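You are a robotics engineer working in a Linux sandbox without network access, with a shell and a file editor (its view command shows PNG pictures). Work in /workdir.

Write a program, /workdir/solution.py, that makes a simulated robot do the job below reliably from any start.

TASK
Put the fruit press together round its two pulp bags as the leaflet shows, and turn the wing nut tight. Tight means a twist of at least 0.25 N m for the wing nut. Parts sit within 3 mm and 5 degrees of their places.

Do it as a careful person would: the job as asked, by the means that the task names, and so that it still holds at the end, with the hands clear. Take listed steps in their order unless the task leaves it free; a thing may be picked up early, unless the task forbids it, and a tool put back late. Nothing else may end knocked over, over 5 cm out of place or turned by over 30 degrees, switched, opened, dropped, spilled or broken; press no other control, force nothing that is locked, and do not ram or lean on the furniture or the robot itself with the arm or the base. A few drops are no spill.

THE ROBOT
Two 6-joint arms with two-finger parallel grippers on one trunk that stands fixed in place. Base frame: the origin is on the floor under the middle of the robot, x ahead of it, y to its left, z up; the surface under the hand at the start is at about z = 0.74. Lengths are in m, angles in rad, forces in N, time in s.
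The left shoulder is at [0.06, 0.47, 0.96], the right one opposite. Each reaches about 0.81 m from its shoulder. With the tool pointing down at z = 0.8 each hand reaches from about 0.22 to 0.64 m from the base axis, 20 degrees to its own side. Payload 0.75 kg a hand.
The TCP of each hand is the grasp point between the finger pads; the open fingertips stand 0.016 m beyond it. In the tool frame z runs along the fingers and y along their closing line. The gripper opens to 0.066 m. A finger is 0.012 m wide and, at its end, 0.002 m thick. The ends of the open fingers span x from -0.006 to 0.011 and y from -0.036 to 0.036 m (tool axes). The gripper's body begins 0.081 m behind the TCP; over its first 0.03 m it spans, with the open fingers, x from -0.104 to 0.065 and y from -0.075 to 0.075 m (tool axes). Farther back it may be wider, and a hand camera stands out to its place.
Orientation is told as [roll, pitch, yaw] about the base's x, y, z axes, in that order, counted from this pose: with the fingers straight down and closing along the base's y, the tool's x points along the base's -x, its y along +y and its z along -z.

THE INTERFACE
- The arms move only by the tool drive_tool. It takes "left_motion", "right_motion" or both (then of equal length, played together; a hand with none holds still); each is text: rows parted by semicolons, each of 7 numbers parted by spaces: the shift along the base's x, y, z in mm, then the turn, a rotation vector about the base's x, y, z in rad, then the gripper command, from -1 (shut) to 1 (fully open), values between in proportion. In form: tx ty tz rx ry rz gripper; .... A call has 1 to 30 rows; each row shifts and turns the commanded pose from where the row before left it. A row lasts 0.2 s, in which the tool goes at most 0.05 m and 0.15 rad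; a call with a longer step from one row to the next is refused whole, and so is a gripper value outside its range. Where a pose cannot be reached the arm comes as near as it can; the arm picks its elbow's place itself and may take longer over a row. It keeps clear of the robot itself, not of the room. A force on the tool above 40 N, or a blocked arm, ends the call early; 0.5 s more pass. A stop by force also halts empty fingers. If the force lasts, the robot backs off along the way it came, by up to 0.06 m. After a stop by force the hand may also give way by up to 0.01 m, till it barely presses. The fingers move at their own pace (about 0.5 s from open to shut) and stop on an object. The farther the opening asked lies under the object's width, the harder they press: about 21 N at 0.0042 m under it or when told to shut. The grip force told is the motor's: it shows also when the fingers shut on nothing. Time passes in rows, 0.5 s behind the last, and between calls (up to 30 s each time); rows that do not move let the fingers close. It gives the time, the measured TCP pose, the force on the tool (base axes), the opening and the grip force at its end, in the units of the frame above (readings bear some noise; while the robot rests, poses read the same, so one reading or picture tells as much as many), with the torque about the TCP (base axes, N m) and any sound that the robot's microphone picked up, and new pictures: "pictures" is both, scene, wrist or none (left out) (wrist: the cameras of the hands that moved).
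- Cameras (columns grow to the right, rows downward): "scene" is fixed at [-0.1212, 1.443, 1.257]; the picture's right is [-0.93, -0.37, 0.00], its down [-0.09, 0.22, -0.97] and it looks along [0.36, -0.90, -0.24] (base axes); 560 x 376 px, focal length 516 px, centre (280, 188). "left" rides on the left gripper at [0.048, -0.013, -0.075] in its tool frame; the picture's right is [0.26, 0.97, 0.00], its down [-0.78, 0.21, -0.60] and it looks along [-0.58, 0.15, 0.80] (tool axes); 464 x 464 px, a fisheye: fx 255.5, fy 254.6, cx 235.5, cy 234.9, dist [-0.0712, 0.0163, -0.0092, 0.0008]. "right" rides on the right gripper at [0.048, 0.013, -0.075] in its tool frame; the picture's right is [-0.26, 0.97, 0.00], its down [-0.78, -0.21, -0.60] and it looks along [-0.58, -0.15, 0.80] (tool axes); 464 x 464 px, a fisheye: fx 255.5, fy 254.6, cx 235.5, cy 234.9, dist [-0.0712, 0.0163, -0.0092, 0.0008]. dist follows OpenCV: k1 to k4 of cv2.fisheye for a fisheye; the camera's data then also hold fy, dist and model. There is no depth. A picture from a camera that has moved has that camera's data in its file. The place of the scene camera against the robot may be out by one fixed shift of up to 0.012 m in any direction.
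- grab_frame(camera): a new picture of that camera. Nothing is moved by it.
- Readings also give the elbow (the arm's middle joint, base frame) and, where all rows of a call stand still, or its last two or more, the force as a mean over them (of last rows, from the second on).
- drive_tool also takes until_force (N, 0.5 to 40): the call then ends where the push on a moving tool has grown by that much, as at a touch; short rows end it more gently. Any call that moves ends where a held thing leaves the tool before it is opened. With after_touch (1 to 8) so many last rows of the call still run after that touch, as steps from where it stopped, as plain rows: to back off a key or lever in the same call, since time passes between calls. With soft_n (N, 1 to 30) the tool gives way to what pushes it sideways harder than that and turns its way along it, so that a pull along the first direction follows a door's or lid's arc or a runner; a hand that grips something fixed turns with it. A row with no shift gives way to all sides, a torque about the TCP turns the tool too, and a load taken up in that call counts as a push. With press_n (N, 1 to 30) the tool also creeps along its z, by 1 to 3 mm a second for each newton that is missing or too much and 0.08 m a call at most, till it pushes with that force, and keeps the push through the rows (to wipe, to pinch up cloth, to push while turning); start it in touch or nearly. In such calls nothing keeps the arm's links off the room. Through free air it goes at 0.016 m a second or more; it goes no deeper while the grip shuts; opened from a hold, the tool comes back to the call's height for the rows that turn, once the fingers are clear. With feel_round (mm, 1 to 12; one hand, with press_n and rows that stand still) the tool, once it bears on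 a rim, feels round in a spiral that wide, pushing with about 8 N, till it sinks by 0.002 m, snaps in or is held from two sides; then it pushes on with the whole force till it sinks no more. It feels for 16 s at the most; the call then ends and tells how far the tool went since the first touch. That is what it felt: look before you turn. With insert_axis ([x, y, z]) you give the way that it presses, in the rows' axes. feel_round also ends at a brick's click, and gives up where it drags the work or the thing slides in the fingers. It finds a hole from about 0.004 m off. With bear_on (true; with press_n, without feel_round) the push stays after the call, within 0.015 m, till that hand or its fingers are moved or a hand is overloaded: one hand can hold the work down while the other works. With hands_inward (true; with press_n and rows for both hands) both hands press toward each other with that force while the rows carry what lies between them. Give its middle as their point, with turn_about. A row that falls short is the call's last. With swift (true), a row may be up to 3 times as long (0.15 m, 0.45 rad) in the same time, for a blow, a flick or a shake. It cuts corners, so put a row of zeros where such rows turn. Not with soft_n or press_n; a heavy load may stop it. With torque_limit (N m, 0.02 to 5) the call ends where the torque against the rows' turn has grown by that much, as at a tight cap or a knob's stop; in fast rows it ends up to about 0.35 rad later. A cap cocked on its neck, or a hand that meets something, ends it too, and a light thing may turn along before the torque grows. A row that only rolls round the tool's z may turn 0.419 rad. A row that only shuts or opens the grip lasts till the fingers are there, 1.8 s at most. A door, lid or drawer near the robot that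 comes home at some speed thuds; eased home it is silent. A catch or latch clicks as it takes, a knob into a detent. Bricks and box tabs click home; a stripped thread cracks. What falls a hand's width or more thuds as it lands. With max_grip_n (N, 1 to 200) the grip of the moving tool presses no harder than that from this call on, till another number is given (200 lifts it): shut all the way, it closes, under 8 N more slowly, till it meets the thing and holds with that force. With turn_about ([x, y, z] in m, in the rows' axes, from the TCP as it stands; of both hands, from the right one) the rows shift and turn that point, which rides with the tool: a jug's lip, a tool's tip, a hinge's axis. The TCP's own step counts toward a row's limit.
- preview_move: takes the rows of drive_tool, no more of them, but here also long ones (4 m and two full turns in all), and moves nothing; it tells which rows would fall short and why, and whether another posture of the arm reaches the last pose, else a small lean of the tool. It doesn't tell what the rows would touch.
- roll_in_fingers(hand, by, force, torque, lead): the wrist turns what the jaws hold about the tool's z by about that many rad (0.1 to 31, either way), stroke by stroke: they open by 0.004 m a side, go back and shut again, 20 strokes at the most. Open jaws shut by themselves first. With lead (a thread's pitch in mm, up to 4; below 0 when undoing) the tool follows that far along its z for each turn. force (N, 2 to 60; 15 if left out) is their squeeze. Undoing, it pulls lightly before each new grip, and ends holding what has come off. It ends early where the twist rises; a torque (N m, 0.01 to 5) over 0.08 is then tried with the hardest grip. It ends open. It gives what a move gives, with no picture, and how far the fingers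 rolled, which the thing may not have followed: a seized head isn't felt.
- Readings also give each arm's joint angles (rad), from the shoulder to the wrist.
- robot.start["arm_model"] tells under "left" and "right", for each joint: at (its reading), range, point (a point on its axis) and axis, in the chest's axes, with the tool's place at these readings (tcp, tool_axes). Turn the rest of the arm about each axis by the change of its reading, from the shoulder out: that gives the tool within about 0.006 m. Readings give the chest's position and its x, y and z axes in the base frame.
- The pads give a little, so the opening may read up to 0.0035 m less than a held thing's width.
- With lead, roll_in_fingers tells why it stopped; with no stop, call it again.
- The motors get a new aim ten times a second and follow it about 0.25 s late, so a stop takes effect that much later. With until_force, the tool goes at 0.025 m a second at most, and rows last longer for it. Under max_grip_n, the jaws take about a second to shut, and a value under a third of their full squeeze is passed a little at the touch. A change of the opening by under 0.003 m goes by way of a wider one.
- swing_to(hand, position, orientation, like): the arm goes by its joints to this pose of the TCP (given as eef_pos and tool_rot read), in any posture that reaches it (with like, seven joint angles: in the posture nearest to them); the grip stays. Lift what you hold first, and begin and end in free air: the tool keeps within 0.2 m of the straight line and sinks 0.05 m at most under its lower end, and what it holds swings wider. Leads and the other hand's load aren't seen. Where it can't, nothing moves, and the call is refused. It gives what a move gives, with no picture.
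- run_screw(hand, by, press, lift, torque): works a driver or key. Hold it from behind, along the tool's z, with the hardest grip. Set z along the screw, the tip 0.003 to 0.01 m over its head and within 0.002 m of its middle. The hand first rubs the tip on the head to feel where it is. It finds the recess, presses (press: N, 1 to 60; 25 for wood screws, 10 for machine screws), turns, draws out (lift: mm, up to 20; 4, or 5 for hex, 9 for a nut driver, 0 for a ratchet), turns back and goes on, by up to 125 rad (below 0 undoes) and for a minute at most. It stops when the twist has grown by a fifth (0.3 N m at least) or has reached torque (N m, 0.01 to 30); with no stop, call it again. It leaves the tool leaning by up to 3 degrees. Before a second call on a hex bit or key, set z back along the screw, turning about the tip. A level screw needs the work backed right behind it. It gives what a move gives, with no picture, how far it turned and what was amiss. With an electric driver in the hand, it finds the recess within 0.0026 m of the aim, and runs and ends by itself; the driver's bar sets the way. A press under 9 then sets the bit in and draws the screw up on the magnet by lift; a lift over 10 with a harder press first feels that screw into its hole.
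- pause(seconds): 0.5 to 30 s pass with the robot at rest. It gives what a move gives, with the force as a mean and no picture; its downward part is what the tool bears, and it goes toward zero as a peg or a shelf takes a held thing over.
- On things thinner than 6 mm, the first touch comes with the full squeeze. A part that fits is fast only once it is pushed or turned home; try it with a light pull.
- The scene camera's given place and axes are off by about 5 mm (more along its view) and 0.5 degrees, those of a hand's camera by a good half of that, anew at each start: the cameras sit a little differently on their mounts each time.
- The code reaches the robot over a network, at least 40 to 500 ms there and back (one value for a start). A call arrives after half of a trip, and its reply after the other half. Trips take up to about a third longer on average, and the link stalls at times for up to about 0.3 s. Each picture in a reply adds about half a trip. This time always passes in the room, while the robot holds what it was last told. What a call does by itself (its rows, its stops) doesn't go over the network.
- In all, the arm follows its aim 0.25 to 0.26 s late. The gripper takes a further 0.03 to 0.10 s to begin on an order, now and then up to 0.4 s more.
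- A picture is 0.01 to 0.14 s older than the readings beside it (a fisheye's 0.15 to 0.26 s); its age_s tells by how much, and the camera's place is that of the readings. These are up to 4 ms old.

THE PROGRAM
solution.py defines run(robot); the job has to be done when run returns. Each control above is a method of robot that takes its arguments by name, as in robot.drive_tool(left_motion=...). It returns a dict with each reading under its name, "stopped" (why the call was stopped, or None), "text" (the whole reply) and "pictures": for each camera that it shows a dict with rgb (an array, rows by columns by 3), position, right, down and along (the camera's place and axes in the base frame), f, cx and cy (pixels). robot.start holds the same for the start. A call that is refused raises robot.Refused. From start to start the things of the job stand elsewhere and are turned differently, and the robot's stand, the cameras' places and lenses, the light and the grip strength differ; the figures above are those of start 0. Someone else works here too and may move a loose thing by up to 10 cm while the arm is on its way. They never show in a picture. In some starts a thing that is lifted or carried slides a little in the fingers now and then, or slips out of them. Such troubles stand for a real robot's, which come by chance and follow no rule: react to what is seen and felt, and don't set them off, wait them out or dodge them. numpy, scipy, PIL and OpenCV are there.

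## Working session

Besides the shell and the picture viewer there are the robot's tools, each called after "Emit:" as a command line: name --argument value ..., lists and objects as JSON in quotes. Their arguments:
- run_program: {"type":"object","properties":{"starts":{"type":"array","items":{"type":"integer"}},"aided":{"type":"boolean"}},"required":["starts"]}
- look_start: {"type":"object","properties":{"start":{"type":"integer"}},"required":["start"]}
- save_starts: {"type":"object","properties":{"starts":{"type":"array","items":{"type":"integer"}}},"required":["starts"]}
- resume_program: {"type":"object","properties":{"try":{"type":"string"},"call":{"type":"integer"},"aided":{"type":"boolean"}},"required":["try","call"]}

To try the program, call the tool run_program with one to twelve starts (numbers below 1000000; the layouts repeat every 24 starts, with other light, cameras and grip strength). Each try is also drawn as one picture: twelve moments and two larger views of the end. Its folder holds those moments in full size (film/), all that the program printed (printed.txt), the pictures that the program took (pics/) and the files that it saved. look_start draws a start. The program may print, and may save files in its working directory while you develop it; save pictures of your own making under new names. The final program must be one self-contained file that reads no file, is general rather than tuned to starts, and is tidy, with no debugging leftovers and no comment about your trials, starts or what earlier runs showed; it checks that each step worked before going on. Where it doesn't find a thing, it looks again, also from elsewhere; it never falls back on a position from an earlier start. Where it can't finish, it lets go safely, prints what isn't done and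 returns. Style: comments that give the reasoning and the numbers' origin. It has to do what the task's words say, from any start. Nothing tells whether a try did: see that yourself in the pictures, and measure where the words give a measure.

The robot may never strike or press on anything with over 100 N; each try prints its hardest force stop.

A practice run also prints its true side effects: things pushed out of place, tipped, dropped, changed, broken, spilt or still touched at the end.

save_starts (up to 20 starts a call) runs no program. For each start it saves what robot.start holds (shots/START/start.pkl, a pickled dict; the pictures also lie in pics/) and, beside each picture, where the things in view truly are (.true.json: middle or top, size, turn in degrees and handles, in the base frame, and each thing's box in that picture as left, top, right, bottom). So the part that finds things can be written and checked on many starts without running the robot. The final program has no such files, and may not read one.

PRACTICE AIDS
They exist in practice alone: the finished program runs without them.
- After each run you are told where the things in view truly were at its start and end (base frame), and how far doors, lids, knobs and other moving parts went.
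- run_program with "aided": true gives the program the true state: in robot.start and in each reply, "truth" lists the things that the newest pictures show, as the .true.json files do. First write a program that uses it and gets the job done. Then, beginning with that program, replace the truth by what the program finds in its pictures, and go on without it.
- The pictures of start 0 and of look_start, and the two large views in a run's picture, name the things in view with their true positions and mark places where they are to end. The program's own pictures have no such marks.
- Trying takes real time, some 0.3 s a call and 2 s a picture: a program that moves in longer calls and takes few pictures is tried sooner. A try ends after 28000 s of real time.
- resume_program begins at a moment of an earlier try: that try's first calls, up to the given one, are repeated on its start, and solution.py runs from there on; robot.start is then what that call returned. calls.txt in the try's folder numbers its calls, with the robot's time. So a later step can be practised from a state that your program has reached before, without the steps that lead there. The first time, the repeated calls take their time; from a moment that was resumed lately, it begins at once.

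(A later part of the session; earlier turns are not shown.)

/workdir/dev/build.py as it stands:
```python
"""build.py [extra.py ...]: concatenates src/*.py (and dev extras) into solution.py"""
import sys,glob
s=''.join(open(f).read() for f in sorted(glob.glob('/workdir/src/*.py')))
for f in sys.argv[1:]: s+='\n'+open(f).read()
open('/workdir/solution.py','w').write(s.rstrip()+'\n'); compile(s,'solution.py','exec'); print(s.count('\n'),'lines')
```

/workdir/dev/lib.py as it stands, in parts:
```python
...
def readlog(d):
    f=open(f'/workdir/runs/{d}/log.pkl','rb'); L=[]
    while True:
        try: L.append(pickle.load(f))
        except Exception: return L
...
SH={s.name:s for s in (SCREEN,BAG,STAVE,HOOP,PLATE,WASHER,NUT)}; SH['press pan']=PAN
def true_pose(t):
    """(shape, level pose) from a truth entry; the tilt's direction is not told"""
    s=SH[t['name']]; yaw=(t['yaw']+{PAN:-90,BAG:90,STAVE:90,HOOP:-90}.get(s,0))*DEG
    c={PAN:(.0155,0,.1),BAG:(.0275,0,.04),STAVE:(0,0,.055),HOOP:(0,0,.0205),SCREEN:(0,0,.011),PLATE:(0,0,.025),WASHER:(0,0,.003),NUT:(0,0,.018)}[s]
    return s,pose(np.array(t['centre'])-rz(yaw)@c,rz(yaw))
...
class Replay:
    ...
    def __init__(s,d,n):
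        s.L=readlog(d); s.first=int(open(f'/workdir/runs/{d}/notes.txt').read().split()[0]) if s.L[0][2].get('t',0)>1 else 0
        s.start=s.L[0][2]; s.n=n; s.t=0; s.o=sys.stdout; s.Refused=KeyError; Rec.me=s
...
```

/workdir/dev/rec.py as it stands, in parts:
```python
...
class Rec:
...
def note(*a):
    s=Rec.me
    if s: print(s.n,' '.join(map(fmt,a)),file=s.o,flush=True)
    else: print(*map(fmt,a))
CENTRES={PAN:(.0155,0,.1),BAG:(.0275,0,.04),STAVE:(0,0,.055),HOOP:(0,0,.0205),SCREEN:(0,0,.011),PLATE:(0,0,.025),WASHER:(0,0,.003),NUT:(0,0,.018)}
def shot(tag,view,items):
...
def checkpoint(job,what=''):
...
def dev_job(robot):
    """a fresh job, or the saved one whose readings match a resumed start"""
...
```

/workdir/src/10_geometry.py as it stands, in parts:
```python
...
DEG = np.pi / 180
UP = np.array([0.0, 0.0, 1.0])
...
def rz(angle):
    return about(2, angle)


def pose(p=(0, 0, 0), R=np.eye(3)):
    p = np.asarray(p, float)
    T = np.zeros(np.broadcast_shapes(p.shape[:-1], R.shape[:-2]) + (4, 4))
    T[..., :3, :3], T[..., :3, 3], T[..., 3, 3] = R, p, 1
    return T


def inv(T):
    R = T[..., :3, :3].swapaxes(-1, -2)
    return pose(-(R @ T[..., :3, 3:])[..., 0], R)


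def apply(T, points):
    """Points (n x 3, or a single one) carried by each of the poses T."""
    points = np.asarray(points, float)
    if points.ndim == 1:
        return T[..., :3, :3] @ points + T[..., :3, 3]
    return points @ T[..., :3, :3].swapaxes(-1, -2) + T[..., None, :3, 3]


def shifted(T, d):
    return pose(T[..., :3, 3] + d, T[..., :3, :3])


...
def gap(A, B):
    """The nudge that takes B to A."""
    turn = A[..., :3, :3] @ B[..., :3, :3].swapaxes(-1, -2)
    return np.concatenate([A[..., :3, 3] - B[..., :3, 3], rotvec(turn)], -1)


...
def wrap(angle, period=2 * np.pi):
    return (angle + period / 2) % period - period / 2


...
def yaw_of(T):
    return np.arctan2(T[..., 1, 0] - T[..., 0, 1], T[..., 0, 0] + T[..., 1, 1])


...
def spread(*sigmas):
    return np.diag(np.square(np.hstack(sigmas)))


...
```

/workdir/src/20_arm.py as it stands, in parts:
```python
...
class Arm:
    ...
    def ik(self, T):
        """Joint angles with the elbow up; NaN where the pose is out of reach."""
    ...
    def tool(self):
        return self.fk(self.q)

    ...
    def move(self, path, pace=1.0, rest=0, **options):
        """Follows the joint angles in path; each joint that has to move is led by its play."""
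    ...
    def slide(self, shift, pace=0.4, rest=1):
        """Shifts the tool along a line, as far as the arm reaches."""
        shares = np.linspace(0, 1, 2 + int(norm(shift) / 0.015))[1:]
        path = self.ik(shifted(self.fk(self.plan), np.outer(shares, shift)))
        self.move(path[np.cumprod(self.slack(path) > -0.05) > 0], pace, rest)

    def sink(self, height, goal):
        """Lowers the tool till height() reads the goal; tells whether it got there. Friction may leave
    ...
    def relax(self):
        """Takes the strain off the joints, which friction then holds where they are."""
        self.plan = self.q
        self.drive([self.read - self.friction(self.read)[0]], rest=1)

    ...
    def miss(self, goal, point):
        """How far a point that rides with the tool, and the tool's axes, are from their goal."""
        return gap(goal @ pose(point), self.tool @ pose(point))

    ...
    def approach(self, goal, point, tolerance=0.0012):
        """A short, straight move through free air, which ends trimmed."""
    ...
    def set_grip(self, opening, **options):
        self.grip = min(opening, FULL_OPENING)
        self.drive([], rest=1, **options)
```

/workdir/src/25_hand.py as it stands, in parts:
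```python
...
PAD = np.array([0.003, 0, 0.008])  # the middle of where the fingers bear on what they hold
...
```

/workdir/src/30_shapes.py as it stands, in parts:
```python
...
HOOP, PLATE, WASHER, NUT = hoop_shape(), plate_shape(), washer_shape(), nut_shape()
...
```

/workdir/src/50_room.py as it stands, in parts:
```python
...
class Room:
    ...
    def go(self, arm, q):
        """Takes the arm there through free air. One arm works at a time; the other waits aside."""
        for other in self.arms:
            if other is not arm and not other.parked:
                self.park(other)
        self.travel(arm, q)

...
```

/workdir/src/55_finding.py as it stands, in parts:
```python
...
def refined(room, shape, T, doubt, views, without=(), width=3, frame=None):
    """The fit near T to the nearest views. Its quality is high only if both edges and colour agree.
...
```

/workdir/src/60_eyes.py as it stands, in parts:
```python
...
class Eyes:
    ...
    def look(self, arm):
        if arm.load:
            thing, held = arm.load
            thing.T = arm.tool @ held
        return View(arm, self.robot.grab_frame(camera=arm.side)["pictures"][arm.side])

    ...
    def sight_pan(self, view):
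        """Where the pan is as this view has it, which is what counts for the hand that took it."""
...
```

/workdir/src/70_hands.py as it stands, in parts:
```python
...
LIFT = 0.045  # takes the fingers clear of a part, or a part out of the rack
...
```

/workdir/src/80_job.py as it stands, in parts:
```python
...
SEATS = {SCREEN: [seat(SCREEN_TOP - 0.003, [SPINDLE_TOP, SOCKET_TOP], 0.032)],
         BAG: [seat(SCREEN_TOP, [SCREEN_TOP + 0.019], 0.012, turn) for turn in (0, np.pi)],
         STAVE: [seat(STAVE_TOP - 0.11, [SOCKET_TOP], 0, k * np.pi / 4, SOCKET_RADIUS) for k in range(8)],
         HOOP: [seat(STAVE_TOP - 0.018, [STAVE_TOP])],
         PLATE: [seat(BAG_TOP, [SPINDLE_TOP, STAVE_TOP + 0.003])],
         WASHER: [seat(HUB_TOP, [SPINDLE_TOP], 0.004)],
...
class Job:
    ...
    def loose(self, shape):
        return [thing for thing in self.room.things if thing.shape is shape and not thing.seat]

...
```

View /workdir/v/a.png

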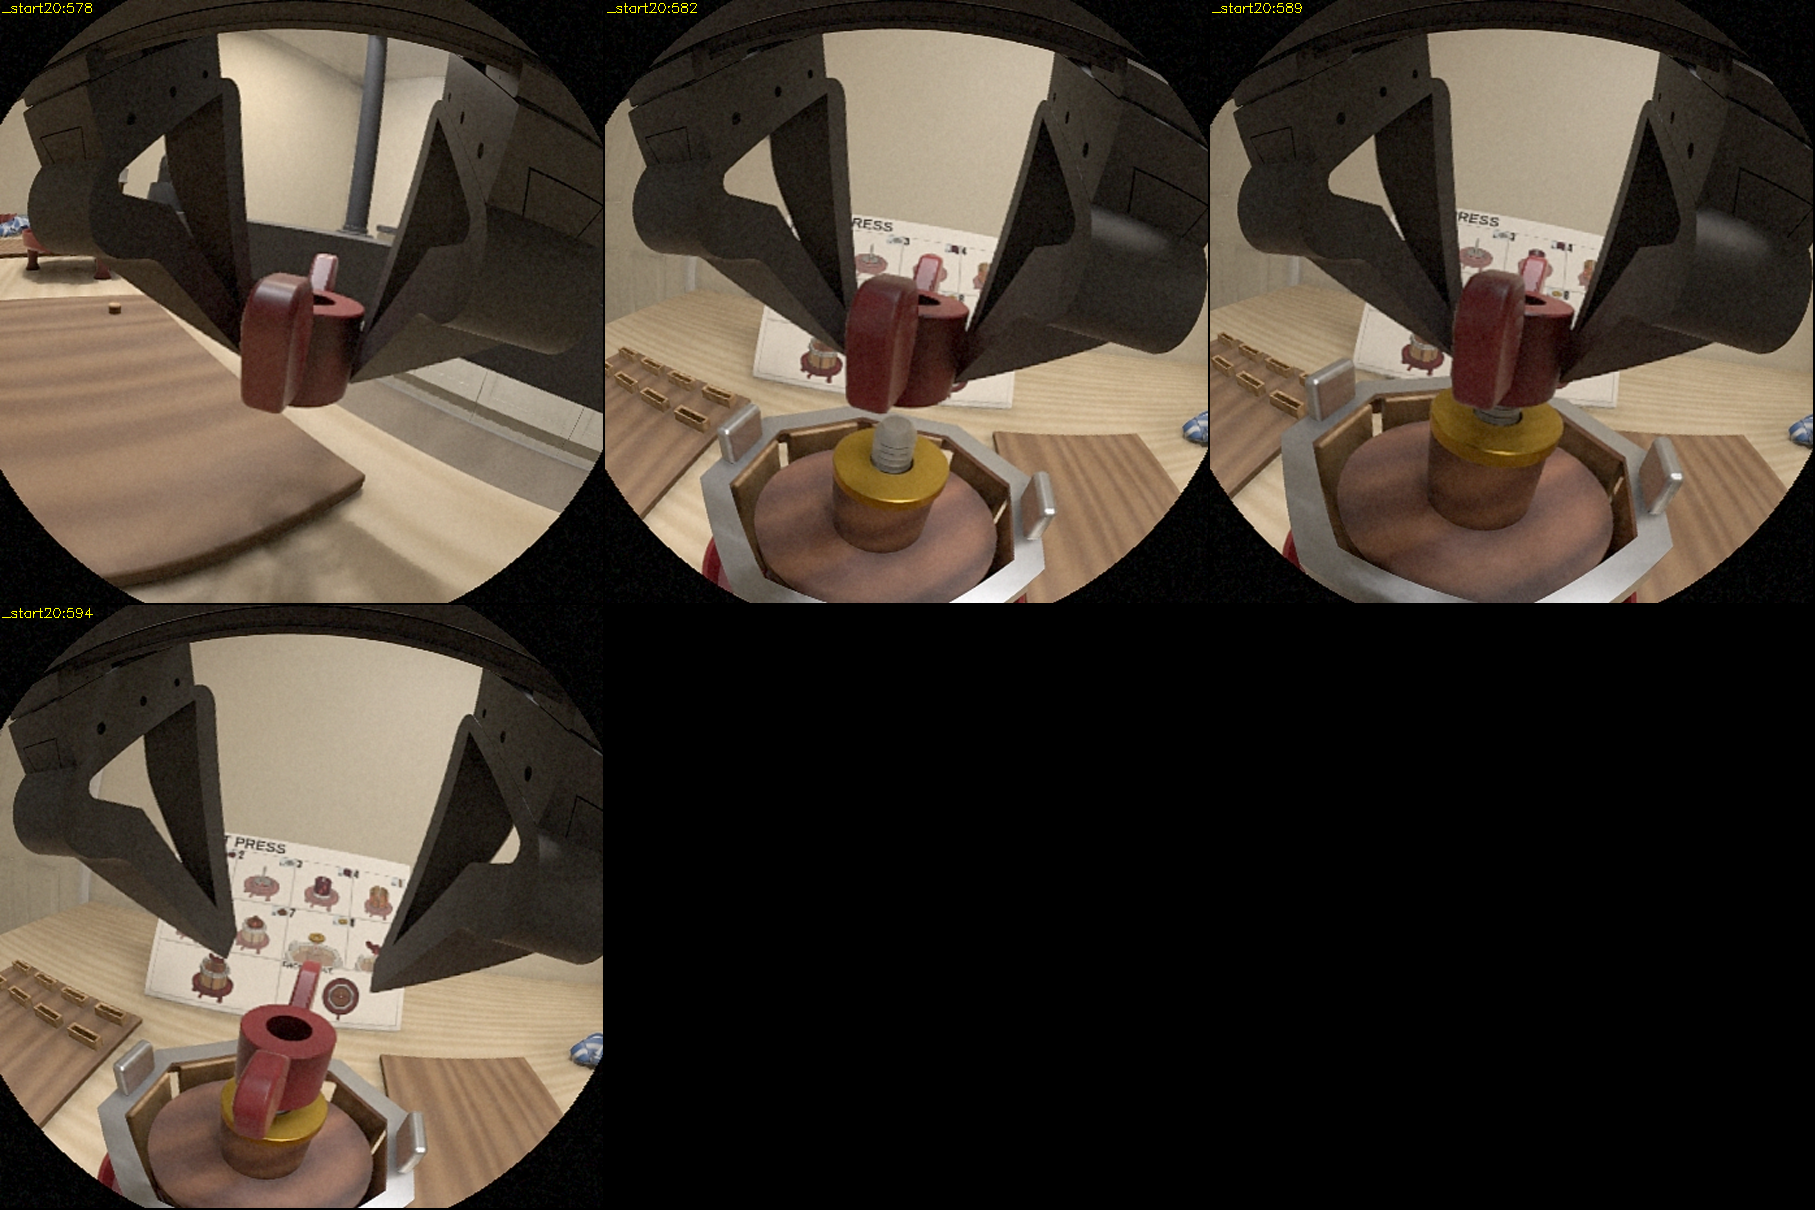

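```bash
cd /workdir && cat > dev/x4.py <<'E'
def tr(tag,arm):
    t=[t for t in Rec.me.truth or [] if t['name']=='wing nut']
    note(tag,[(np.array(x['centre'])*1e3,x['yaw'],x['tilt']) for x in t],arm.tool[:3,3]*1e3,'%.2f'%arm.read[5],'%.2f'%arm.plan[5],arm.opening,arm.reply[arm.side+'_force'],arm.reply[arm.side+'_wrist_torque'],arm.reply['text'].split('chest axes')[1].split('\n')[1:])
def run(robot):
    job=dev_job(robot); h=job.hands; room=job.room; eyes=job.eyes
    try:
        nut=job.loose(NUT)[0]; arm=room.arms[1]; grip=NUT.grips[0]
        nut.T=pose(eyes.pan.T[:3,3]+.195*UP,rz(yaw_of(nut.T)))
        for stroke in range(14):
            checkpoint(job,'stroke')
            q=arm.ik(nut.T@NUT.alike@grip.T); nut.T=nut.T@NUT.alike[np.argmin(np.abs(q[:,5]+1.3))]
            room.go(arm,arm.ik(shifted(nut.T@grip.T,LIFT*UP)))
            view=eyes.look(arm); pan=eyes.sight_pan(view)
            nut.T[:2,3]=apply(pan,.195*UP)[:2]
            fit=refined(room,NUT,nut.T,spread(.0007,.0007,.002,.01,.01,.1),[view],[nut],7)
            note('nut',fit.quality,fit.score,fit.count,gap(fit.T,nut.T)*1e3,(fit.T[2,3]-pan[2,3])*1e3); shot('nut',view,[(NUT,fit.T)])
            nut.T=pose(np.r_[nut.T[:2,3],fit.T[2,3]],rz(yaw_of(fit.T))); tool=nut.T@grip.T
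            arm.set_grip(.05); arm.approach(shifted(tool,.024*UP),PAD)
            arm.sink(lambda:-arm.miss(tool,PAD)[2],0); arm.set_grip(0); tr('shut',arm); held=inv(arm.tool)@nut.T
            end=-1.3+np.pi if stroke else 2.7
            end=arm.plan[5]+np.pi if stroke else 1.9
            q=arm.plan.copy(); q[5]=end
            arm.move([q],1.0,rest=1,torque_limit=.4); tr('rolled',arm)
            stopped=arm.reply['stopped']
            nut.T=arm.tool@held
            if stopped: checkpoint(job,'stopped'); break
            arm.relax(); arm.set_grip(.05); arm.slide(LIFT*UP); tr('up',arm)
    except Exception as e:
        note(traceback.format_exc()); print('FAILED',Rec.me.n,repr(e))
E
python dev/build.py dev/rec.py dev/x4.py
```

```text
2095 lines
```

Emit:
resume_program --try "022_start20" --call 594 --aided true

```text
start 20: the program ran to its end; ended at 1184 s after 141 calls; force stops 0; side effects: pr nut is still touched; picture: runs/023_start20/film.png
truly, at the start (base frame, m): press pan middle [0.49, -0.036, 0.84], turned -86.0 degrees; drain screen middle [0.348, -0.28, 0.761], turned -137.0 degrees; pulp bag middle [0.434, 0.34, 0.79], turned -92.0 degrees; pulp bag middle [0.429, 0.196, 0.79], turned -92.0 degrees; stave middle [0.588, 0.37, 0.805], turned -92.0 degrees; stave middle [0.585, 0.298, 0.805], turned -92.0 degrees; stave middle [0.582, 0.226, 0.805], turned -92.0 degrees; stave middle [0.58, 0.154, 0.805], turned -92.0 degrees; stave middle [0.523, 0.373, 0.805], turned -92.0 degrees; stave middle [0.52, 0.301, 0.805], turned -92.0 degrees; stave middle [0.517, 0.229, 0.805], turned -92.0 degrees; stave middle [0.515, 0.157, 0.805], turned -92.0 degrees; basket hoop middle [0.608, -0.39, 0.77], turned -162.0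 degrees; pressing plate middle [0.376, -0.464, 0.775], turned -113.0 degrees; thrust washer middle [0.309, 0.228, 0.753], turned -33.0 degrees; wing nut middle [0.33, 0.399, 0.768], turned 36.0 degrees
truly, at the end (base frame, m): press pan middle [0.339, -0.076, 0.84], turned -98.0 degrees; pulp bag middle [0.329, -0.075, 0.828], turned 82.0 degrees; pulp bag middle [0.384, -0.084, 0.828], turned -102.0 degrees; stave middle [0.393, -0.128, 0.84], turned -143.0 degrees; stave middle [0.404, -0.04, 0.84], turned -53.0 degrees; stave middle [0.305, -0.115, 0.84], turned -53.0 degrees; stave middle [0.416, -0.086, 0.84], turned -98.0 degrees; stave middle [0.293, -0.07, 0.84], turned -98.0 degrees; stave middle [0.346, -0.139, 0.84], turned 172.0 degrees; stave middle [0.317, -0.028, 0.84], turned -143.0 degrees; stave middle [0.363, -0.016, 0.84], turned -8.0 degrees; basket hoop middle [0.356, -0.077, 0.897], turned -98.0 degrees; pressing plate middle [0.355, -0.077, 0.893], turned -43.0 degrees; thrust washer middle [0.355, -0.077, 0.921], turned -5.0 degrees; wing nut middle [0.355, -0.078, 0.942], turned 146.0 degrees; hoop board middle [0.473, -0.355, 0.745], turned -92.0 degrees
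```

```bash
cd /workdir && grep -v -E " (miss|checkpoint|true) " runs/023_start20/notes.txt | cut -c1-200
```

```text
594 resumed /workdir/runs/022_start20/state_594.pkl
599 pan 0.746 210 [0.7 -0.4 0.5 5.4 1.5 7.8]
599 nut 0.41 0.845 122 [-0.9 -0.0 -1.0 7.0 -7.4 -0.8] 193.5
604 shut (([355.0 -78.0 953.0] 172.0 0)) [360.6 -78.9 955.0] -2.07 -2.09 0.0315 (-2.5 -3.6 3.0) (0.16 -0.22 0.1) ()
605 rolled (([355.0 -78.0 952.0] -56.0 0)) [358.9 -78.0 953.8] 1.91 1.90 0.0315 (0.3 2.2 -3.9) (-0.07 0.32 0.12) ()
608 up (([355.0 -78.0 952.0] -56.0 0)) [359.3 -79.0 998.0] 1.91 1.90 0.0504 (-1.3 -2.3 -3.1) (0.12 0.01 0.07) ()
610 pan 0.818 217 [-0.3 -0.3 0.5 6.6 1.8 -17.3]
610 nut 0.57 0.89 122 [-0.4 0.3 -0.3 0.4 -6.7 -5.0] 192.0
615 shut (([355.0 -78.0 952.0] -56.0 0)) [360.4 -79.9 953.0] -1.23 -1.25 0.0315 (-0.5 -0.8 3.6) (-0.09 -0.16 -0.04) ()
616 rolled (([355.0 -78.0 951.0] 124.0 0)) [358.8 -77.9 952.4] 1.90 1.89 0.0315 (-2.0 -2.1 -7.8) (-0.06 0.27 0.17) ()
619 up (([355.0 -78.0 951.0] 124.0 0)) [358.3 -79.3 997.2] 1.91 1.89 0.0504 (-1.8 -2.4 -2.7) (0.11 -0.02 0.04) ()
621 pan 0.805 225 [-0.4 -0.1 0.5 4.9 3.2 4.1]
621 nut 0.492 0.875 122 [-0.5 0.0 -0.5 1.5 -6.0 -1.4] 191.1
626 shut (([355.0 -78.0 951.0] 124.0 0)) [360.0 -79.4 951.4] -1.23 -1.25 0.0315 (-0.8 -1.9 2.6) (0.06 0.06 -0.01) ()
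627 rolled (([355.0 -78.0 950.0] -55.0 0)) [358.9 -78.1 950.8] 1.90 1.89 0.0315 (0.5 1.1 -4.7) (-0.12 0.34 0.13) ()
630 up (([355.0 -78.0 950.0] -55.0 0)) [357.6 -80.9 998.5] 1.90 1.89 0.0504 (1.2 -0.1 -3.3) (0.08 -0.02 0.08) ()
632 pan 0.789 229 [-0.0 -0.3 0.5 4.2 2.9 9.7]
632 nut 0.55 0.86 121 [-0.7 0.2 -0.8 -7.8 -0.5 1.1] 189.7
637 shut (([355.0 -78.0 950.0] -55.0 0)) [358.9 -77.9 952.9] -1.25 -1.26 0.0315 (2.6 4.3 7.8) (-0.29 0.24 -0.08) ()
638 rolled (([355.0 -78.0 949.0] 125.0 0)) [360.0 -79.2 952.0] 1.89 1.88 0.0315 (4.6 5.9 3.0) (-0.28 0.35 0.13) ()
641 up (([355.0 -78.0 949.0] 125.0 0)) [357.3 -81.6 1001.3] 1.89 1.87 0.0504 (-2.0 -3.1 -4.2) (0.12 -0.02 -0.08) ()
643 pan 0.754 221 [0.1 -0.3 0.5 1.7 2.7 -9.1]
643 nut 0.58 0.846 121 [-0.9 -0.2 -0.1 5.8 -4.0 -3.6] 188.7
650 shut (([355.0 -78.0 949.0] 125.0 0)) [359.6 -78.8 949.2] -1.25 -1.27 0.0315 (0.2 2.3 5.6) (-0.12 0.08 -0.09) ()
651 rolled (([355.0 -78.0 948.0] -55.0 0)) [359.5 -78.8 948.6] 1.89 1.88 0.0315 (-3.8 -5.1 -6.3) (0.25 0.08 0.16) ()
654 up (([355.0 -78.0 948.0] -55.0 0)) [356.7 -81.3 997.1] 1.89 1.88 0.0504 (0.9 0 -4.0) (0.03 -0.1 -0.06) ()
656 pan 0.794 234 [-0.3 -0.4 0.7 -0.7 4.2 -1.3]
656 nut 0.558 0.873 121 [-1.0 -0.3 0.2 2.3 -3.7 1.9] 188.1
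663 shut (([355.0 -78.0 948.0] -55.0 0)) [359.3 -78.1 949.5] -1.26 -1.27 0.0315 (-3.1 -3.5 2.6) (0.16 -0.36 -0.12) ()
664 rolled (([355.0 -78.0 947.0] 125.0 0)) [360.0 -79.1 948.6] 1.88 1.87 0.0315 (-1.4 -2.7 -1.6) (-0.05 0.29 0.13) ()
667 up (([355.0 -78.0 947.0] 125.0 0)) [354.9 -82.5 998.9] 1.88 1.87 0.0504 (1.1 1.0 -4.2) (0.13 0.03 0.03) ()
669 pan 0.777 228 [-0.3 -0.1 0.7 1.2 4.3 -6.6]
669 nut 0.564 0.882 121 [-1.0 -0.4 -0.5 5.2 -8.6 -9.3] 186.7
673 shut (([355.0 -78.0 947.0] 125.0 0)) [359.1 -77.9 948.1] -1.25 -1.27 0.0315 (3.6 4.3 8.4) (-0.18 0.21 -0.01) ()
674 rolled (([355.0 -78.0 946.0] -54.0 0)) [360.1 -79.6 946.9] 1.88 1.87 0.0315 (2.5 2.4 0.1) (-0.04 0.25 0.14) ()
677 up (([355.0 -78.0 946.0] -55.0 0)) [354.6 -82.3 998.3] 1.88 1.87 0.0504 (1.4 0.7 -4.0) (0.09 0 0.05) ()
679 pan 0.796 232 [-0.0 0.1 0.8 0.8 3.3 0.3]
679 nut 0.473 0.841 121 [-1.1 -0.4 0.5 6.5 -7.1 1.7] 185.9
686 shut (([355.0 -78.0 946.0] -55.0 0)) [359.0 -77.9 949.4] -1.26 -1.27 0.0315 (-7.7 -8.2 0.6) (0.37 -0.22 0.08) ()
687 rolled (([355.0 -78.0 945.0] 125.0 0)) [359.9 -79.2 948.7] 1.89 1.87 0.0315 (-2.8 -5.6 -3.9) (0.02 0.14 0.16) ()
690 up (([355.0 -78.0 945.0] 125.0 0)) [353.8 -80.2 1000.4] 1.89 1.88 0.0504 (0.8 -0.5 -3.9) (0.13 -0.03 0.08) ()
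692 pan 0.779 217 [-0.2 -0.3 0.5 0.5 4.8 -3.5]
692 nut 0.491 0.875 121 [-1.0 -0.5 0.1 8.0 -7.2 -0.8] 185.5
696 shut (([355.0 -78.0 945.0] 125.0 0)) [359.6 -78.5 947.5] -1.26 -1.28 0.0315 (-1.2 -3.1 5.2) (0.01 0.06 0.01) ()
697 rolled (([355.0 -78.0 944.0] -54.0 0)) [359.5 -78.8 946.7] 1.87 1.86 0.0315 (-6.0 -9.4 -8.0) (0.32 -0.09 0.11) ()
700 up (([355.0 -78.0 944.0] -55.0 0)) [351.9 -79.5 999.3] 1.88 1.86 0.0504 (1.3 -0.3 -3.6) (0.04 -0.11 -0.06) ()
702 pan 0.785 220 [0.0 -0.2 0.6 0.9 2.7 -1.2]
702 nut 0.509 0.882 121 [-1.0 -0.3 -0.3 2.2 -8.0 -3.7] 184.4
707 shut (([355.0 -78.0 944.0] -55.0 0)) [359.8 -78.2 945.6] -1.26 -1.28 0.0315 (-2.2 -3.3 4.6) (0.2 -0.06 0.02) ()
708 rolled (([355.0 -78.0 944.0] 125.0 0)) [359.4 -78.6 944.8] 1.88 1.86 0.0315 (-5.2 -5.7 -8.1) (0.22 0.08 0.09) ()
711 up (([355.0 -78.0 944.0] 125.0 0)) [351.2 -77.0 998.6] 1.89 1.87 0.0504 (0.5 -0.1 -3.9) (0.13 -0.05 0) ()
713 pan 0.838 206 [-0.4 -0.1 0.5 0.6 3.7 -7.2]
713 nut 0.421 0.871 120 [-1.0 -0.4 0.2 11.4 -6.7 -7.8] 183.9
720 shut (([355.0 -78.0 944.0] 125.0 0)) [359.2 -78.3 947.1] -1.25 -1.27 0.0315 (-0.1 -0.9 4.1) (-0.02 0.29 0.01) ()
721 rolled (([355.0 -78.0 943.0] -55.0 0)) [359.9 -78.9 946.1] 1.88 1.87 0.0315 (-6.1 -8.0 -7.2) (0.15 0.12 0.09) ()
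724 up (([355.0 -78.0 943.0] -55.0 0)) [349.4 -75.8 1000.5] 1.90 1.87 0.0504 (0.5 0.8 -2.9) (0.05 -0.11 0.04) ()
726 pan 0.799 207 [-0.2 0.1 0.4 1.4 3.5 -2.6]
726 nut 0.415 0.872 112 [-0.9 -0.3 0.0 6.6 -3.4 -6.9] 183.0
733 push 3.1 -0.488 (-0.9 0.4 2.2)
734 shut (([355.0 -78.0 943.0] -55.0 0)) [359.3 -78.1 943.7] -1.25 -1.27 0.0315 (-5.5 -4.5 1.8) (0.33 -0.2 -0.07) ()
735 stopped stopped in row 22 (right hand): the torque grew by the amount asked; the commanded pose is now the measured one 0.0306
735 rolled (([355.0 -78.0 942.0] 146.0 0)) [359.8 -78.8 943.2] 1.80 1.79 0.0306 (2.5 3.9 2.5) (-0.15 -0.05 -0.45) (stopped in row 22 (right hand): the torque grew by the amount asked; the commanded po
```

```bash
cd /workdir && python - <<'E'
s=open('dev/x4.py').read()
s=s.replace("        nut.T=pose(eyes.pan.T[:3,3]+.195*UP,rz(yaw_of(nut.T)))\n","")
a=s.index("            end=-1.3"); b=s.index("    except")
s=s[:a]+'''            arm.move([arm.plan+[0,0,0,0,0,1.8]],1.0,rest=2); tr('rolled',arm)
            for i in range(22):
                arm.move([arm.plan+[0,0,0,0,0,.08]],1.0,rest=2); tr('step',arm)
                if arm.reply['right_wrist_torque'][2]>.75: break
            checkpoint(job,'tight')
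            for i in range(6):
                arm.move([arm.plan-[0,0,0,0,0,.03]],1.0,rest=2); tr('back',arm)
            break
'''+s[b:]
open('dev/x5.py','w').write(s)
E
python dev/build.py dev/rec.py dev/x5.py; python - <<'E'
exec(open('/workdir/dev/lib.py').read())
L=readlog('023_start20'); print(L[-1][2]['text'])
E
```

```text
2094 lines
t: 1183.6
left_eef_pos: [0.2104, 0.7193, 1.1024]
left_tool_rot: [-0.051, 0.014, 1.086]
left_force: [-0.5, 0.4, 0.4]
left_wrist_torque: [0.0, 0.01, 0.02]
left_opening: 0.0453
left_finger_force: 0.1
left_joint angles: [-1.063, -0.209, 0.0, 1.66, 0.052, 1.705, 0.028]
left_elbow: [0.0582, 0.466, 1.2661]
right_eef_pos: [0.3554, -0.0806, 0.9449]
right_tool_rot: [-0.026, -0.009, -0.876]
right_force: [2.5, 3.9, 2.5]
right_wrist_torque: [-0.15, -0.05, -0.45]
right_opening: 0.0306
right_finger_force: 32.2
right_joint angles: [0.923, 0.51, 0.0, 1.223, -0.002, 1.438, 1.799]
right_elbow: [0.1799, -0.312, 1.193]
right joints allow a turn about the tool's z of: [1.222, -4.712]
chest position: [-0.0002, -0.0, 0.9601]
chest axes: [[1.0, 0.0, 0.0], [0.0, 1.0, 0.0], [0.0, 0.0, 1.0]]
stopped in row 22 (right hand): the torque grew by the amount asked; the commanded pose is now the measured one
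```

Emit:
resume_program --try "023_start20" --call 724 --aided true

```text
start 20: the program ran to its end; ended at 1215 s after 39 calls; force stops 0; side effects: pr nut is still touched; picture: runs/024_start20/film.png
truly, at the start (base frame, m): press pan middle [0.49, -0.036, 0.84], turned -86.0 degrees; drain screen middle [0.348, -0.28, 0.761], turned -137.0 degrees; pulp bag middle [0.434, 0.34, 0.79], turned -92.0 degrees; pulp bag middle [0.429, 0.196, 0.79], turned -92.0 degrees; stave middle [0.588, 0.37, 0.805], turned -92.0 degrees; stave middle [0.585, 0.298, 0.805], turned -92.0 degrees; stave middle [0.582, 0.226, 0.805], turned -92.0 degrees; stave middle [0.58, 0.154, 0.805], turned -92.0 degrees; stave middle [0.523, 0.373, 0.805], turned -92.0 degrees; stave middle [0.52, 0.301, 0.805], turned -92.0 degrees; stave middle [0.517, 0.229, 0.805], turned -92.0 degrees; stave middle [0.515, 0.157, 0.805], turned -92.0 degrees; basket hoop middle [0.608, -0.39, 0.77], turned -162.0 degrees; pressing plate middle [0.376, -0.464, 0.775], turned -113.0 degrees; thrust washer middle [0.309, 0.228, 0.753], turned -33.0 degrees; wing nut middle [0.33, 0.399, 0.768], turned 36.0 degrees
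truly, at the end (base frame, m): press pan middle [0.339, -0.076, 0.84], turned -98.0 degrees; pulp bag middle [0.329, -0.075, 0.828], turned 82.0 degrees; pulp bag middle [0.384, -0.084, 0.828], turned -102.0 degrees; stave middle [0.393, -0.128, 0.84], turned -143.0 degrees; stave middle [0.404, -0.04, 0.84], turned -53.0 degrees; stave middle [0.305, -0.115, 0.84], turned -53.0 degrees; stave middle [0.416, -0.086, 0.84], turned -98.0 degrees; stave middle [0.293, -0.07, 0.84], turned -98.0 degrees; stave middle [0.346, -0.139, 0.84], turned 172.0 degrees; stave middle [0.317, -0.028, 0.84], turned -143.0 degrees; stave middle [0.363, -0.016, 0.84], turned -8.0 degrees; basket hoop middle [0.356, -0.077, 0.897], turned -98.0 degrees; pressing plate middle [0.355, -0.077, 0.893], turned -43.0 degrees; thrust washer middle [0.355, -0.077, 0.921], turned -5.0 degrees; wing nut middle [0.355, -0.078, 0.942], turned 144.0 degrees; hoop board middle [0.473, -0.355, 0.745], turned -92.0 degrees
```

```bash
cd /workdir && grep -v -E " (miss|checkpoint|true) " runs/024_start20/notes.txt | cut -c1-200
```

```text
724 resumed /workdir/runs/023_start20/state_724.pkl
726 pan 0.811 208 [-0.3 0.0 0.4 2.0 3.9 -2.4]
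726 nut 0.494 0.847 112 [-0.9 -0.2 -0.0 5.9 -4.3 -8.6] 183.0
734 shut (([355.0 -78.0 943.0] -55.0 0)) [359.7 -78.4 943.7] -1.25 -1.27 0.0315 (3.6 4.6 9.2) (-0.18 0.19 0.14) ()
735 rolled (([355.0 -78.0 942.0] -158.0 0)) [359.6 -78.5 943.2] 0.54 0.53 0.0315 (-5.4 -6.2 -5.5) (0.38 0.05 0.12) ()
736 step (([355.0 -78.0 942.0] -162.0 0)) [359.7 -78.4 943.2] 0.62 0.61 0.0315 (1.0 2.2 -0.3) (0.02 0.17 0.15) ()
737 step (([355.0 -78.0 942.0] -167.0 0)) [359.6 -78.5 943.2] 0.70 0.69 0.0315 (-3.7 -4.5 -3.7) (0.41 0.02 0.12) ()
738 step (([355.0 -78.0 942.0] -172.0 0)) [359.6 -78.5 943.2] 0.79 0.77 0.0315 (-4.0 -5.5 -5.7) (0.45 -0.02 0.11) ()
739 step (([355.0 -78.0 942.0] -176.0 0)) [359.6 -78.5 943.1] 0.87 0.85 0.0315 (-3.2 -4.6 -5.0) (0.46 -0.02 0.15) ()
740 step (([355.0 -78.0 942.0] 179.0 0)) [359.6 -78.5 943.1] 0.95 0.93 0.0315 (-1.4 -2.0 -3.6) (0.36 0.16 0.12) ()
741 step (([355.0 -78.0 942.0] 175.0 0)) [359.6 -78.5 943.1] 1.03 1.01 0.0315 (0.5 2.1 0.2) (-0.2 0.17 0.13) ()
742 step (([355.0 -78.0 942.0] 170.0 0)) [359.6 -78.5 943.1] 1.10 1.09 0.0315 (3.6 4.5 0.8) (-0.28 0.25 0.19) ()
743 step (([355.0 -78.0 942.0] 166.0 0)) [359.6 -78.5 943.0] 1.18 1.17 0.0315 (4.1 3.6 2.1) (-0.25 0.25 0.28) ()
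744 step (([355.0 -78.0 942.0] 161.0 0)) [359.6 -78.5 943.1] 1.26 1.25 0.0315 (-3.6 -4.7 -5.0) (0.36 0 0.31) ()
745 step (([355.0 -78.0 942.0] 157.0 0)) [359.6 -78.5 943.0] 1.34 1.33 0.0315 (-4.0 -5.6 -5.4) (0.4 -0.06 0.33) ()
746 step (([355.0 -78.0 942.0] 154.0 0)) [359.9 -78.7 943.0] 1.42 1.41 0.0315 (-3.8 -5.7 -4.2) (0.28 -0.06 0.37) ()
747 step (([355.0 -78.0 942.0] 154.0 0)) [361.0 -79.0 943.1] 1.50 1.49 0.0312 (4.1 3.7 1.9) (0.07 0.03 0.31) ()
748 step (([355.0 -78.0 942.0] 154.0 0)) [361.3 -80.0 943.0] 1.58 1.57 0.0308 (0.1 -2.0 -1.3) (0.12 -0.11 0.2) ()
749 step (([355.0 -78.0 942.0] 153.0 0)) [361.8 -80.5 943.0] 1.66 1.65 0.0306 (1.9 1.2 1.7) (0.17 -0.02 0.45) ()
750 step (([355.0 -78.0 942.0] 150.0 0)) [361.5 -80.7 942.9] 1.73 1.73 0.0306 (-0.1 -0.8 -1.0) (-0.03 -0.13 0.53) ()
751 step (([355.0 -78.0 942.0] 146.0 0)) [361.4 -81.0 943.0] 1.81 1.81 0.0306 (-3.2 -6.6 -4.4) (0.14 -0.3 0.63) ()
752 step (([355.0 -78.0 942.0] 143.0 0)) [361.0 -80.9 943.0] 1.89 1.89 0.0308 (-3.0 -6.0 -4.2) (-0.04 -0.01 0.68) ()
753 step (([355.0 -78.0 942.0] 143.0 0)) [360.6 -80.0 943.1] 1.97 1.97 0.031 (1.1 0.4 -0.7) (-0.11 0.21 0.56) ()
754 step (([355.0 -78.0 942.0] 143.0 0)) [360.2 -79.7 943.1] 2.06 2.05 0.0315 (1.2 0.2 -0.7) (-0.12 0.23 0.51) ()
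755 step (([355.0 -78.0 942.0] 143.0 0)) [359.9 -79.5 943.1] 2.14 2.13 0.0315 (3.6 2.8 1.5) (-0.16 0.19 0.42) ()
756 step (([355.0 -78.0 942.0] 142.0 0)) [359.8 -79.5 943.1] 2.22 2.21 0.0312 (2.8 3.1 1.1) (-0.13 0.12 0.38) ()
757 step (([355.0 -78.0 942.0] 142.0 0)) [359.6 -79.1 943.1] 2.31 2.29 0.0308 (-1.2 -1.3 -2.2) (-0.06 0.13 0.13) ()
758 back (([355.0 -78.0 942.0] 143.0 0)) [359.6 -79.1 943.2] 2.31 2.26 0.0308 (-4.8 -2.8 -4.4) (0.17 -0.15 -0.67) ()
759 back (([355.0 -78.0 942.0] 143.0 0)) [359.7 -79.4 943.2] 2.28 2.23 0.0308 (-1.2 0.5 -1.1) (-0.16 0.18 -0.57) ()
760 back (([355.0 -78.0 942.0] 143.0 0)) [359.8 -79.8 943.3] 2.25 2.20 0.031 (-8.1 -8.3 -6.2) (0.18 -0.09 -0.56) ()
761 back (([355.0 -78.0 942.0] 143.0 0)) [359.8 -79.4 943.3] 2.22 2.17 0.0312 (-1.4 -0.7 -1.4) (-0.05 -0.06 -0.55) ()
762 back (([355.0 -78.0 942.0] 143.0 0)) [359.8 -79.0 943.2] 2.18 2.14 0.0312 (1.2 2.9 0.5) (-0.11 -0.01 -0.51) ()
763 back (([355.0 -78.0 942.0] 144.0 0)) [359.8 -79.4 943.3] 2.15 2.11 0.0315 (-6.5 -7.1 -5.5) (0.1 -0.09 -0.5) ()
```

```bash
cd /workdir && cat > dev/acc.py <<'E'
"""acc.py runs...: where each load truly was, against its seat, at the end of the trim above it and when checked"""
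exec(open('/workdir/dev/lib.py').read())
for d in sys.argv[1:]:
    L=readlog(d); N=[l.split() for l in open(f'/workdir/runs/{d}/notes.txt') if l[0].isdigit()]; first=int(N[0][0]) if N[0][1]=='resumed' else 0
    def rel(n,name):
        tr=L[n-first][2].get('truth') or []; pan=None
        for k in range(n-first,0,-1):
            pan=[t for t in L[k][2].get('truth') or [] if t['name']=='press pan']
            if pan: break
        P=true_pose(pan[0])[1]; sh=SH[name]; best=None
        for t in tr:
            if t['name']==name:
                for s in SEATS[sh]:
                    G=P@s.T; e=apply(inv(G),np.array(t['centre']))-CENTRES[sh]; per=2*np.pi/len([a for a in sh.alike if a[2,2]>0])
                    r=(e,wrap(yaw_of(true_pose(t)[1])-yaw_of(G),per)/DEG*(per>1),t['tilt'],norm(np.array(t['centre'])-L[n-first][2].get(side+'_eef_pos',last)))
                    if best is None or r[3]+norm(e[:2])<best[3]+norm(best[0][:2]): best=r
        return '%s %d° t%d'%(np.round(best[0]*1e3).astype(int),round(best[1]),best[2]) if best else '?'
    cur=None; line=''; last=np.zeros(3)
    for i,w in enumerate(N):
        n=int(w[0])
        if w[1]=='put' and 'True' in w:
            j=w.index('True'); name=' '.join(w[2:j-1]); side=w[j-1]; cur='hover'
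            if not line: line='%s %d %s %s:'%(d[-7:],n,name[-6:],side[0])
        elif cur and w[1]=='miss' and N[i+1][1]!='miss' and cur=='hover': last=np.array(L[n-first][2][side+'_eef_pos']); line+=' above '+rel(n,name); cur='down'
        elif cur and w[1] in('caught','felt'): line+=' | %s %s'%(w[1],rel(n,name))
        elif cur and w[1]=='check': print(line,'| end',rel(n,name)); cur=None; line=''
        elif cur and w[1]=='TROUBLE': print(line,'| TROUBLE'); cur=None; line=''
E
python dev/acc.py 019_start2 019_start14 019_start17 019_start20 | sed 's/  */ /g; s/\[ /[/g' | sort -k3,3 -s | cut -c1-260
```

```text
_start2 141 lp bag l: above [0 -2 24] -1° t1 | end [-1 -3 0] -1° t0
_start2 165 lp bag l: above [-3 0 24] 0° t1 | caught [-4 3 19] 0° t1 above [-2 0 24] 0° t1 | caught [-3 2 12] 0° t1 | end [-3 2 0] 0° t0
start14 167 lp bag l: above [-2 0 24] 0° t1 | end [-2 1 0] -1° t0
start14 191 lp bag l: above [-2 0 25] 0° t1 | caught [0 -3 13] 0° t0 above [-2 -1 24] 0° t1 | caught [0 -3 13] 0° t0 above [-2 -1 25] 0° t1 | end [1 -2 0] -1° t0
start17 131 lp bag l: above [0 -1 23] 0° t1 | caught [-4 3 19] 1° t1 above [-2 0 25] 0° t1 | caught [-3 3 19] 0° t1 above [-2 0 25] 0° t1 | end [-2 1 0] 1° t0
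start17 171 lp bag l: above [-2 -1 23] 0° t2 | caught [2 -3 11] 1° t0 above [-2 0 25] 0° t1 | caught [1 -3 10] 0° t0 above [-2 0 22] 0° t1 | end [-2 0 0] 1° t0
start20 133 lp bag l: above [-2 0 23] 0° t1 | end [-2 0 0] 1° t0
start20 155 lp bag l: above [-2 -2 21] 0° t1 | caught [-3 2 19] 1° t1 above [-2 0 25] 0° t1 | caught [-4 4 21] 1° t1 above [-2 0 26] 0° t1 | caught [-4 2 19] 0° t1 above [-2 0 25] 0° t1 | caught [-4 1 19] 0° t1 above [-2 0 25] 0° t0 | end [-1 2 0] 0° t0
_start2 452 plate r: | TROUBLE
start14 500 plate r: | TROUBLE
start14 511 plate r: | TROUBLE
start14 525 plate r: | TROUBLE
start17 577 plate r: | TROUBLE
start20 524 plate r: above [1 -1 74] 0° t0 | end [-1 0 0] 0° t0
_start2 114 screen r: above [-1 -1 159] 0° t1 | end [-1 -1 0] 0° t0
start14 129 screen r: above [-1 -1 161] 0° t1 | caught [-1 -2 154] 0° t0 | felt [0 -1 137] 0° t9 | end [0 0 0] 0° t0
start17 105 screen r: above [1 -1 158] 0° t0 | end [0 1 0] 0° t0
start20 106 screen r: above [1 -2 158] 0° t0 | end [0 -1 0] 0° t0
_start2 198 stave l: above [-2 -1 27] 0° t0 | end [-1 -1 0] 0° t0
_start2 220 stave l: above [-1 -1 29] -1° t1 | end [-1 -1 0] 0° t0
_start2 243 stave l: above [-1 0 25] 0° t0 | caught [-1 -2 0] 0° t1 | end [-1 0 0] 0° t0
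_start2 265 stave l: above [0 0 26] 0° t0 | end [-1 -1 0] 0° t0
_start2 290 stave l: above [0 0 24] -1° t0 | end [-1 0 0] 0° t0
_start2 315 stave l: above [0 -1 26] -1° t0 | end [-1 -1 0] 0° t0
_start2 342 stave l: above [0 0 26] 0° t0 | end [0 0 0] 0° t0
_start2 368 stave l: above [-2 1 26] 0° t0 | end [-1 0 0] 0° t0
start14 233 stave l: above [-2 1 26] 0° t0 | end [0 0 0] 0° t0
start14 256 stave l: above [-1 0 26] 0° t0 | end [-1 0 0] 0° t0
start14 281 stave l: above [0 0 27] 0° t0 | end [0 0 0] 0° t0
start14 305 stave l: above [-1 2 33] 0° t3 | end [-1 0 0] 0° t0
start14 331 stave l: above [1 1 26] 0° t0 | end [-1 0 0] 0° t0
start14 359 stave l: above [0 0 27] 0° t1 | end [-1 0 0] 0° t0
start14 383 stave l: above [0 -2 27] 0° t1 | end [-1 0 0] 0° t0
start14 411 stave l: above [0 -1 27] 0° t0 | end [-1 -1 0] 0° t0
start17 220 stave l: above [0 2 26] 1° t0 | end [0 1 0] 1° t0
start17 247 stave r: above [-1 0 28] 0° t1 | end [-1 0 0] 0° t0
start17 274 stave l: above [2 -1 39] 1° t3 | caught [-1 2 20] 1° t5 above [0 0 38] 1° t4 | caught [0 3 20] 1° t6 above [-2 1 40] 1° t3 | end [0 1 0] 0° t0
start17 329 stave r: above [0 -1 28] 1° t1 | end [-1 0 0] 1° t0
start17 354 stave l: above [-1 3 24] 0° t1 | end [-1 0 0] 0° t0
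start17 380 stave l: above [-1 1 24] 1° t0 | end [-1 1 0] 0° t0
start17 408 stave l: above [-1 1 27] 1° t0 | end [0 0 0] 1° t0
start17 435 stave l: above [0 -1 45] 1° t3 | caught [1 0 21] 1° t3 | end [0 0 0] 1° t0
start17 464 stave l: above [-2 1 40] 1° t2 | end [-1 1 0] 0° t0
start17 487 stave l: above [-2 1 44] 1° t3 | caught [0 -3 21] 1° t3 | end [2 17 10] 2° t26
start20 217 stave l: above [-2 -1 25] 0° t0 | end [-1 0 0] 0° t0
start20 246 stave r: above [-1 0 27] 0° t1 | end [-1 0 0] 0° t0
start20 273 stave l: above [0 1 26] 0° t0 | end [-1 0 0] 0° t0
start20 300 stave r: above [-1 -1 25] 1° t1 | end [-1 0 0] 1° t0
start20 325 stave l: above [0 0 25] 1° t1 | caught [1 -1 0] 0° t2 | end [0 1 0] 0° t0
start20 353 stave l: above [0 0 26] 1° t0 | caught [0 -1 19] 1° t1 above [-1 1 26] 0° t0 | end [-1 1 0] 0° t0
start20 387 stave l: above [-2 0 25] 1° t0 | caught [0 1 20] 1° t0 above [0 0 26] 1° t0 | end [-1 1 0] 1° t0
start20 424 stave l: above [-1 0 38] 1° t2 | end [-1 0 0] 0° t0
start20 448 stave l: above [-1 0 24] 1° t0 | end [-1 0 0] 0° t0
start20 471 stave l: above [0 1 35] 0° t2 | end [0 1 0] 0° t0
_start2 396 t hoop r: above [1 1 16] 0° t10 | caught [-2 -3 0] 0° t0 above [-1 -2 22] 0° t1 | caught [-1 -3 1] 0° t1 above [-1 -2 21] 0° t0 | caught [-1 -2 1] 0° t0 above [-2 -1 18] 0° t0 | caught [-2 -2 1] 0° t0 | end [-1 -2 1] 0° t0
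start14 474 t hoop r: above [-1 -1 20] 0° t0 | caught [-5 -3 1] 0° t0 | end [-3 -2 1] 0° t0
start17 517 t hoop r: above [2 0 22] 1° t2 | caught [-1 0 13] 2° t11 above [2 -1 24] 1° t2 | caught [-2 0 13] 2° t11 above [2 -1 24] 1° t2 | caught [-2 0 12] 2° t11 above [2 0 24] 0° t2 | end [-4 -4 1] 0° t1
start20 498 t hoop r: above [2 -2 20] 1° t1 | caught [-1 -2 1] 0° t0 | end [-1 -2 1] 0° t0
start20 553 washer l: | TROUBLE
start20 586 washer l: | TROUBLE
```

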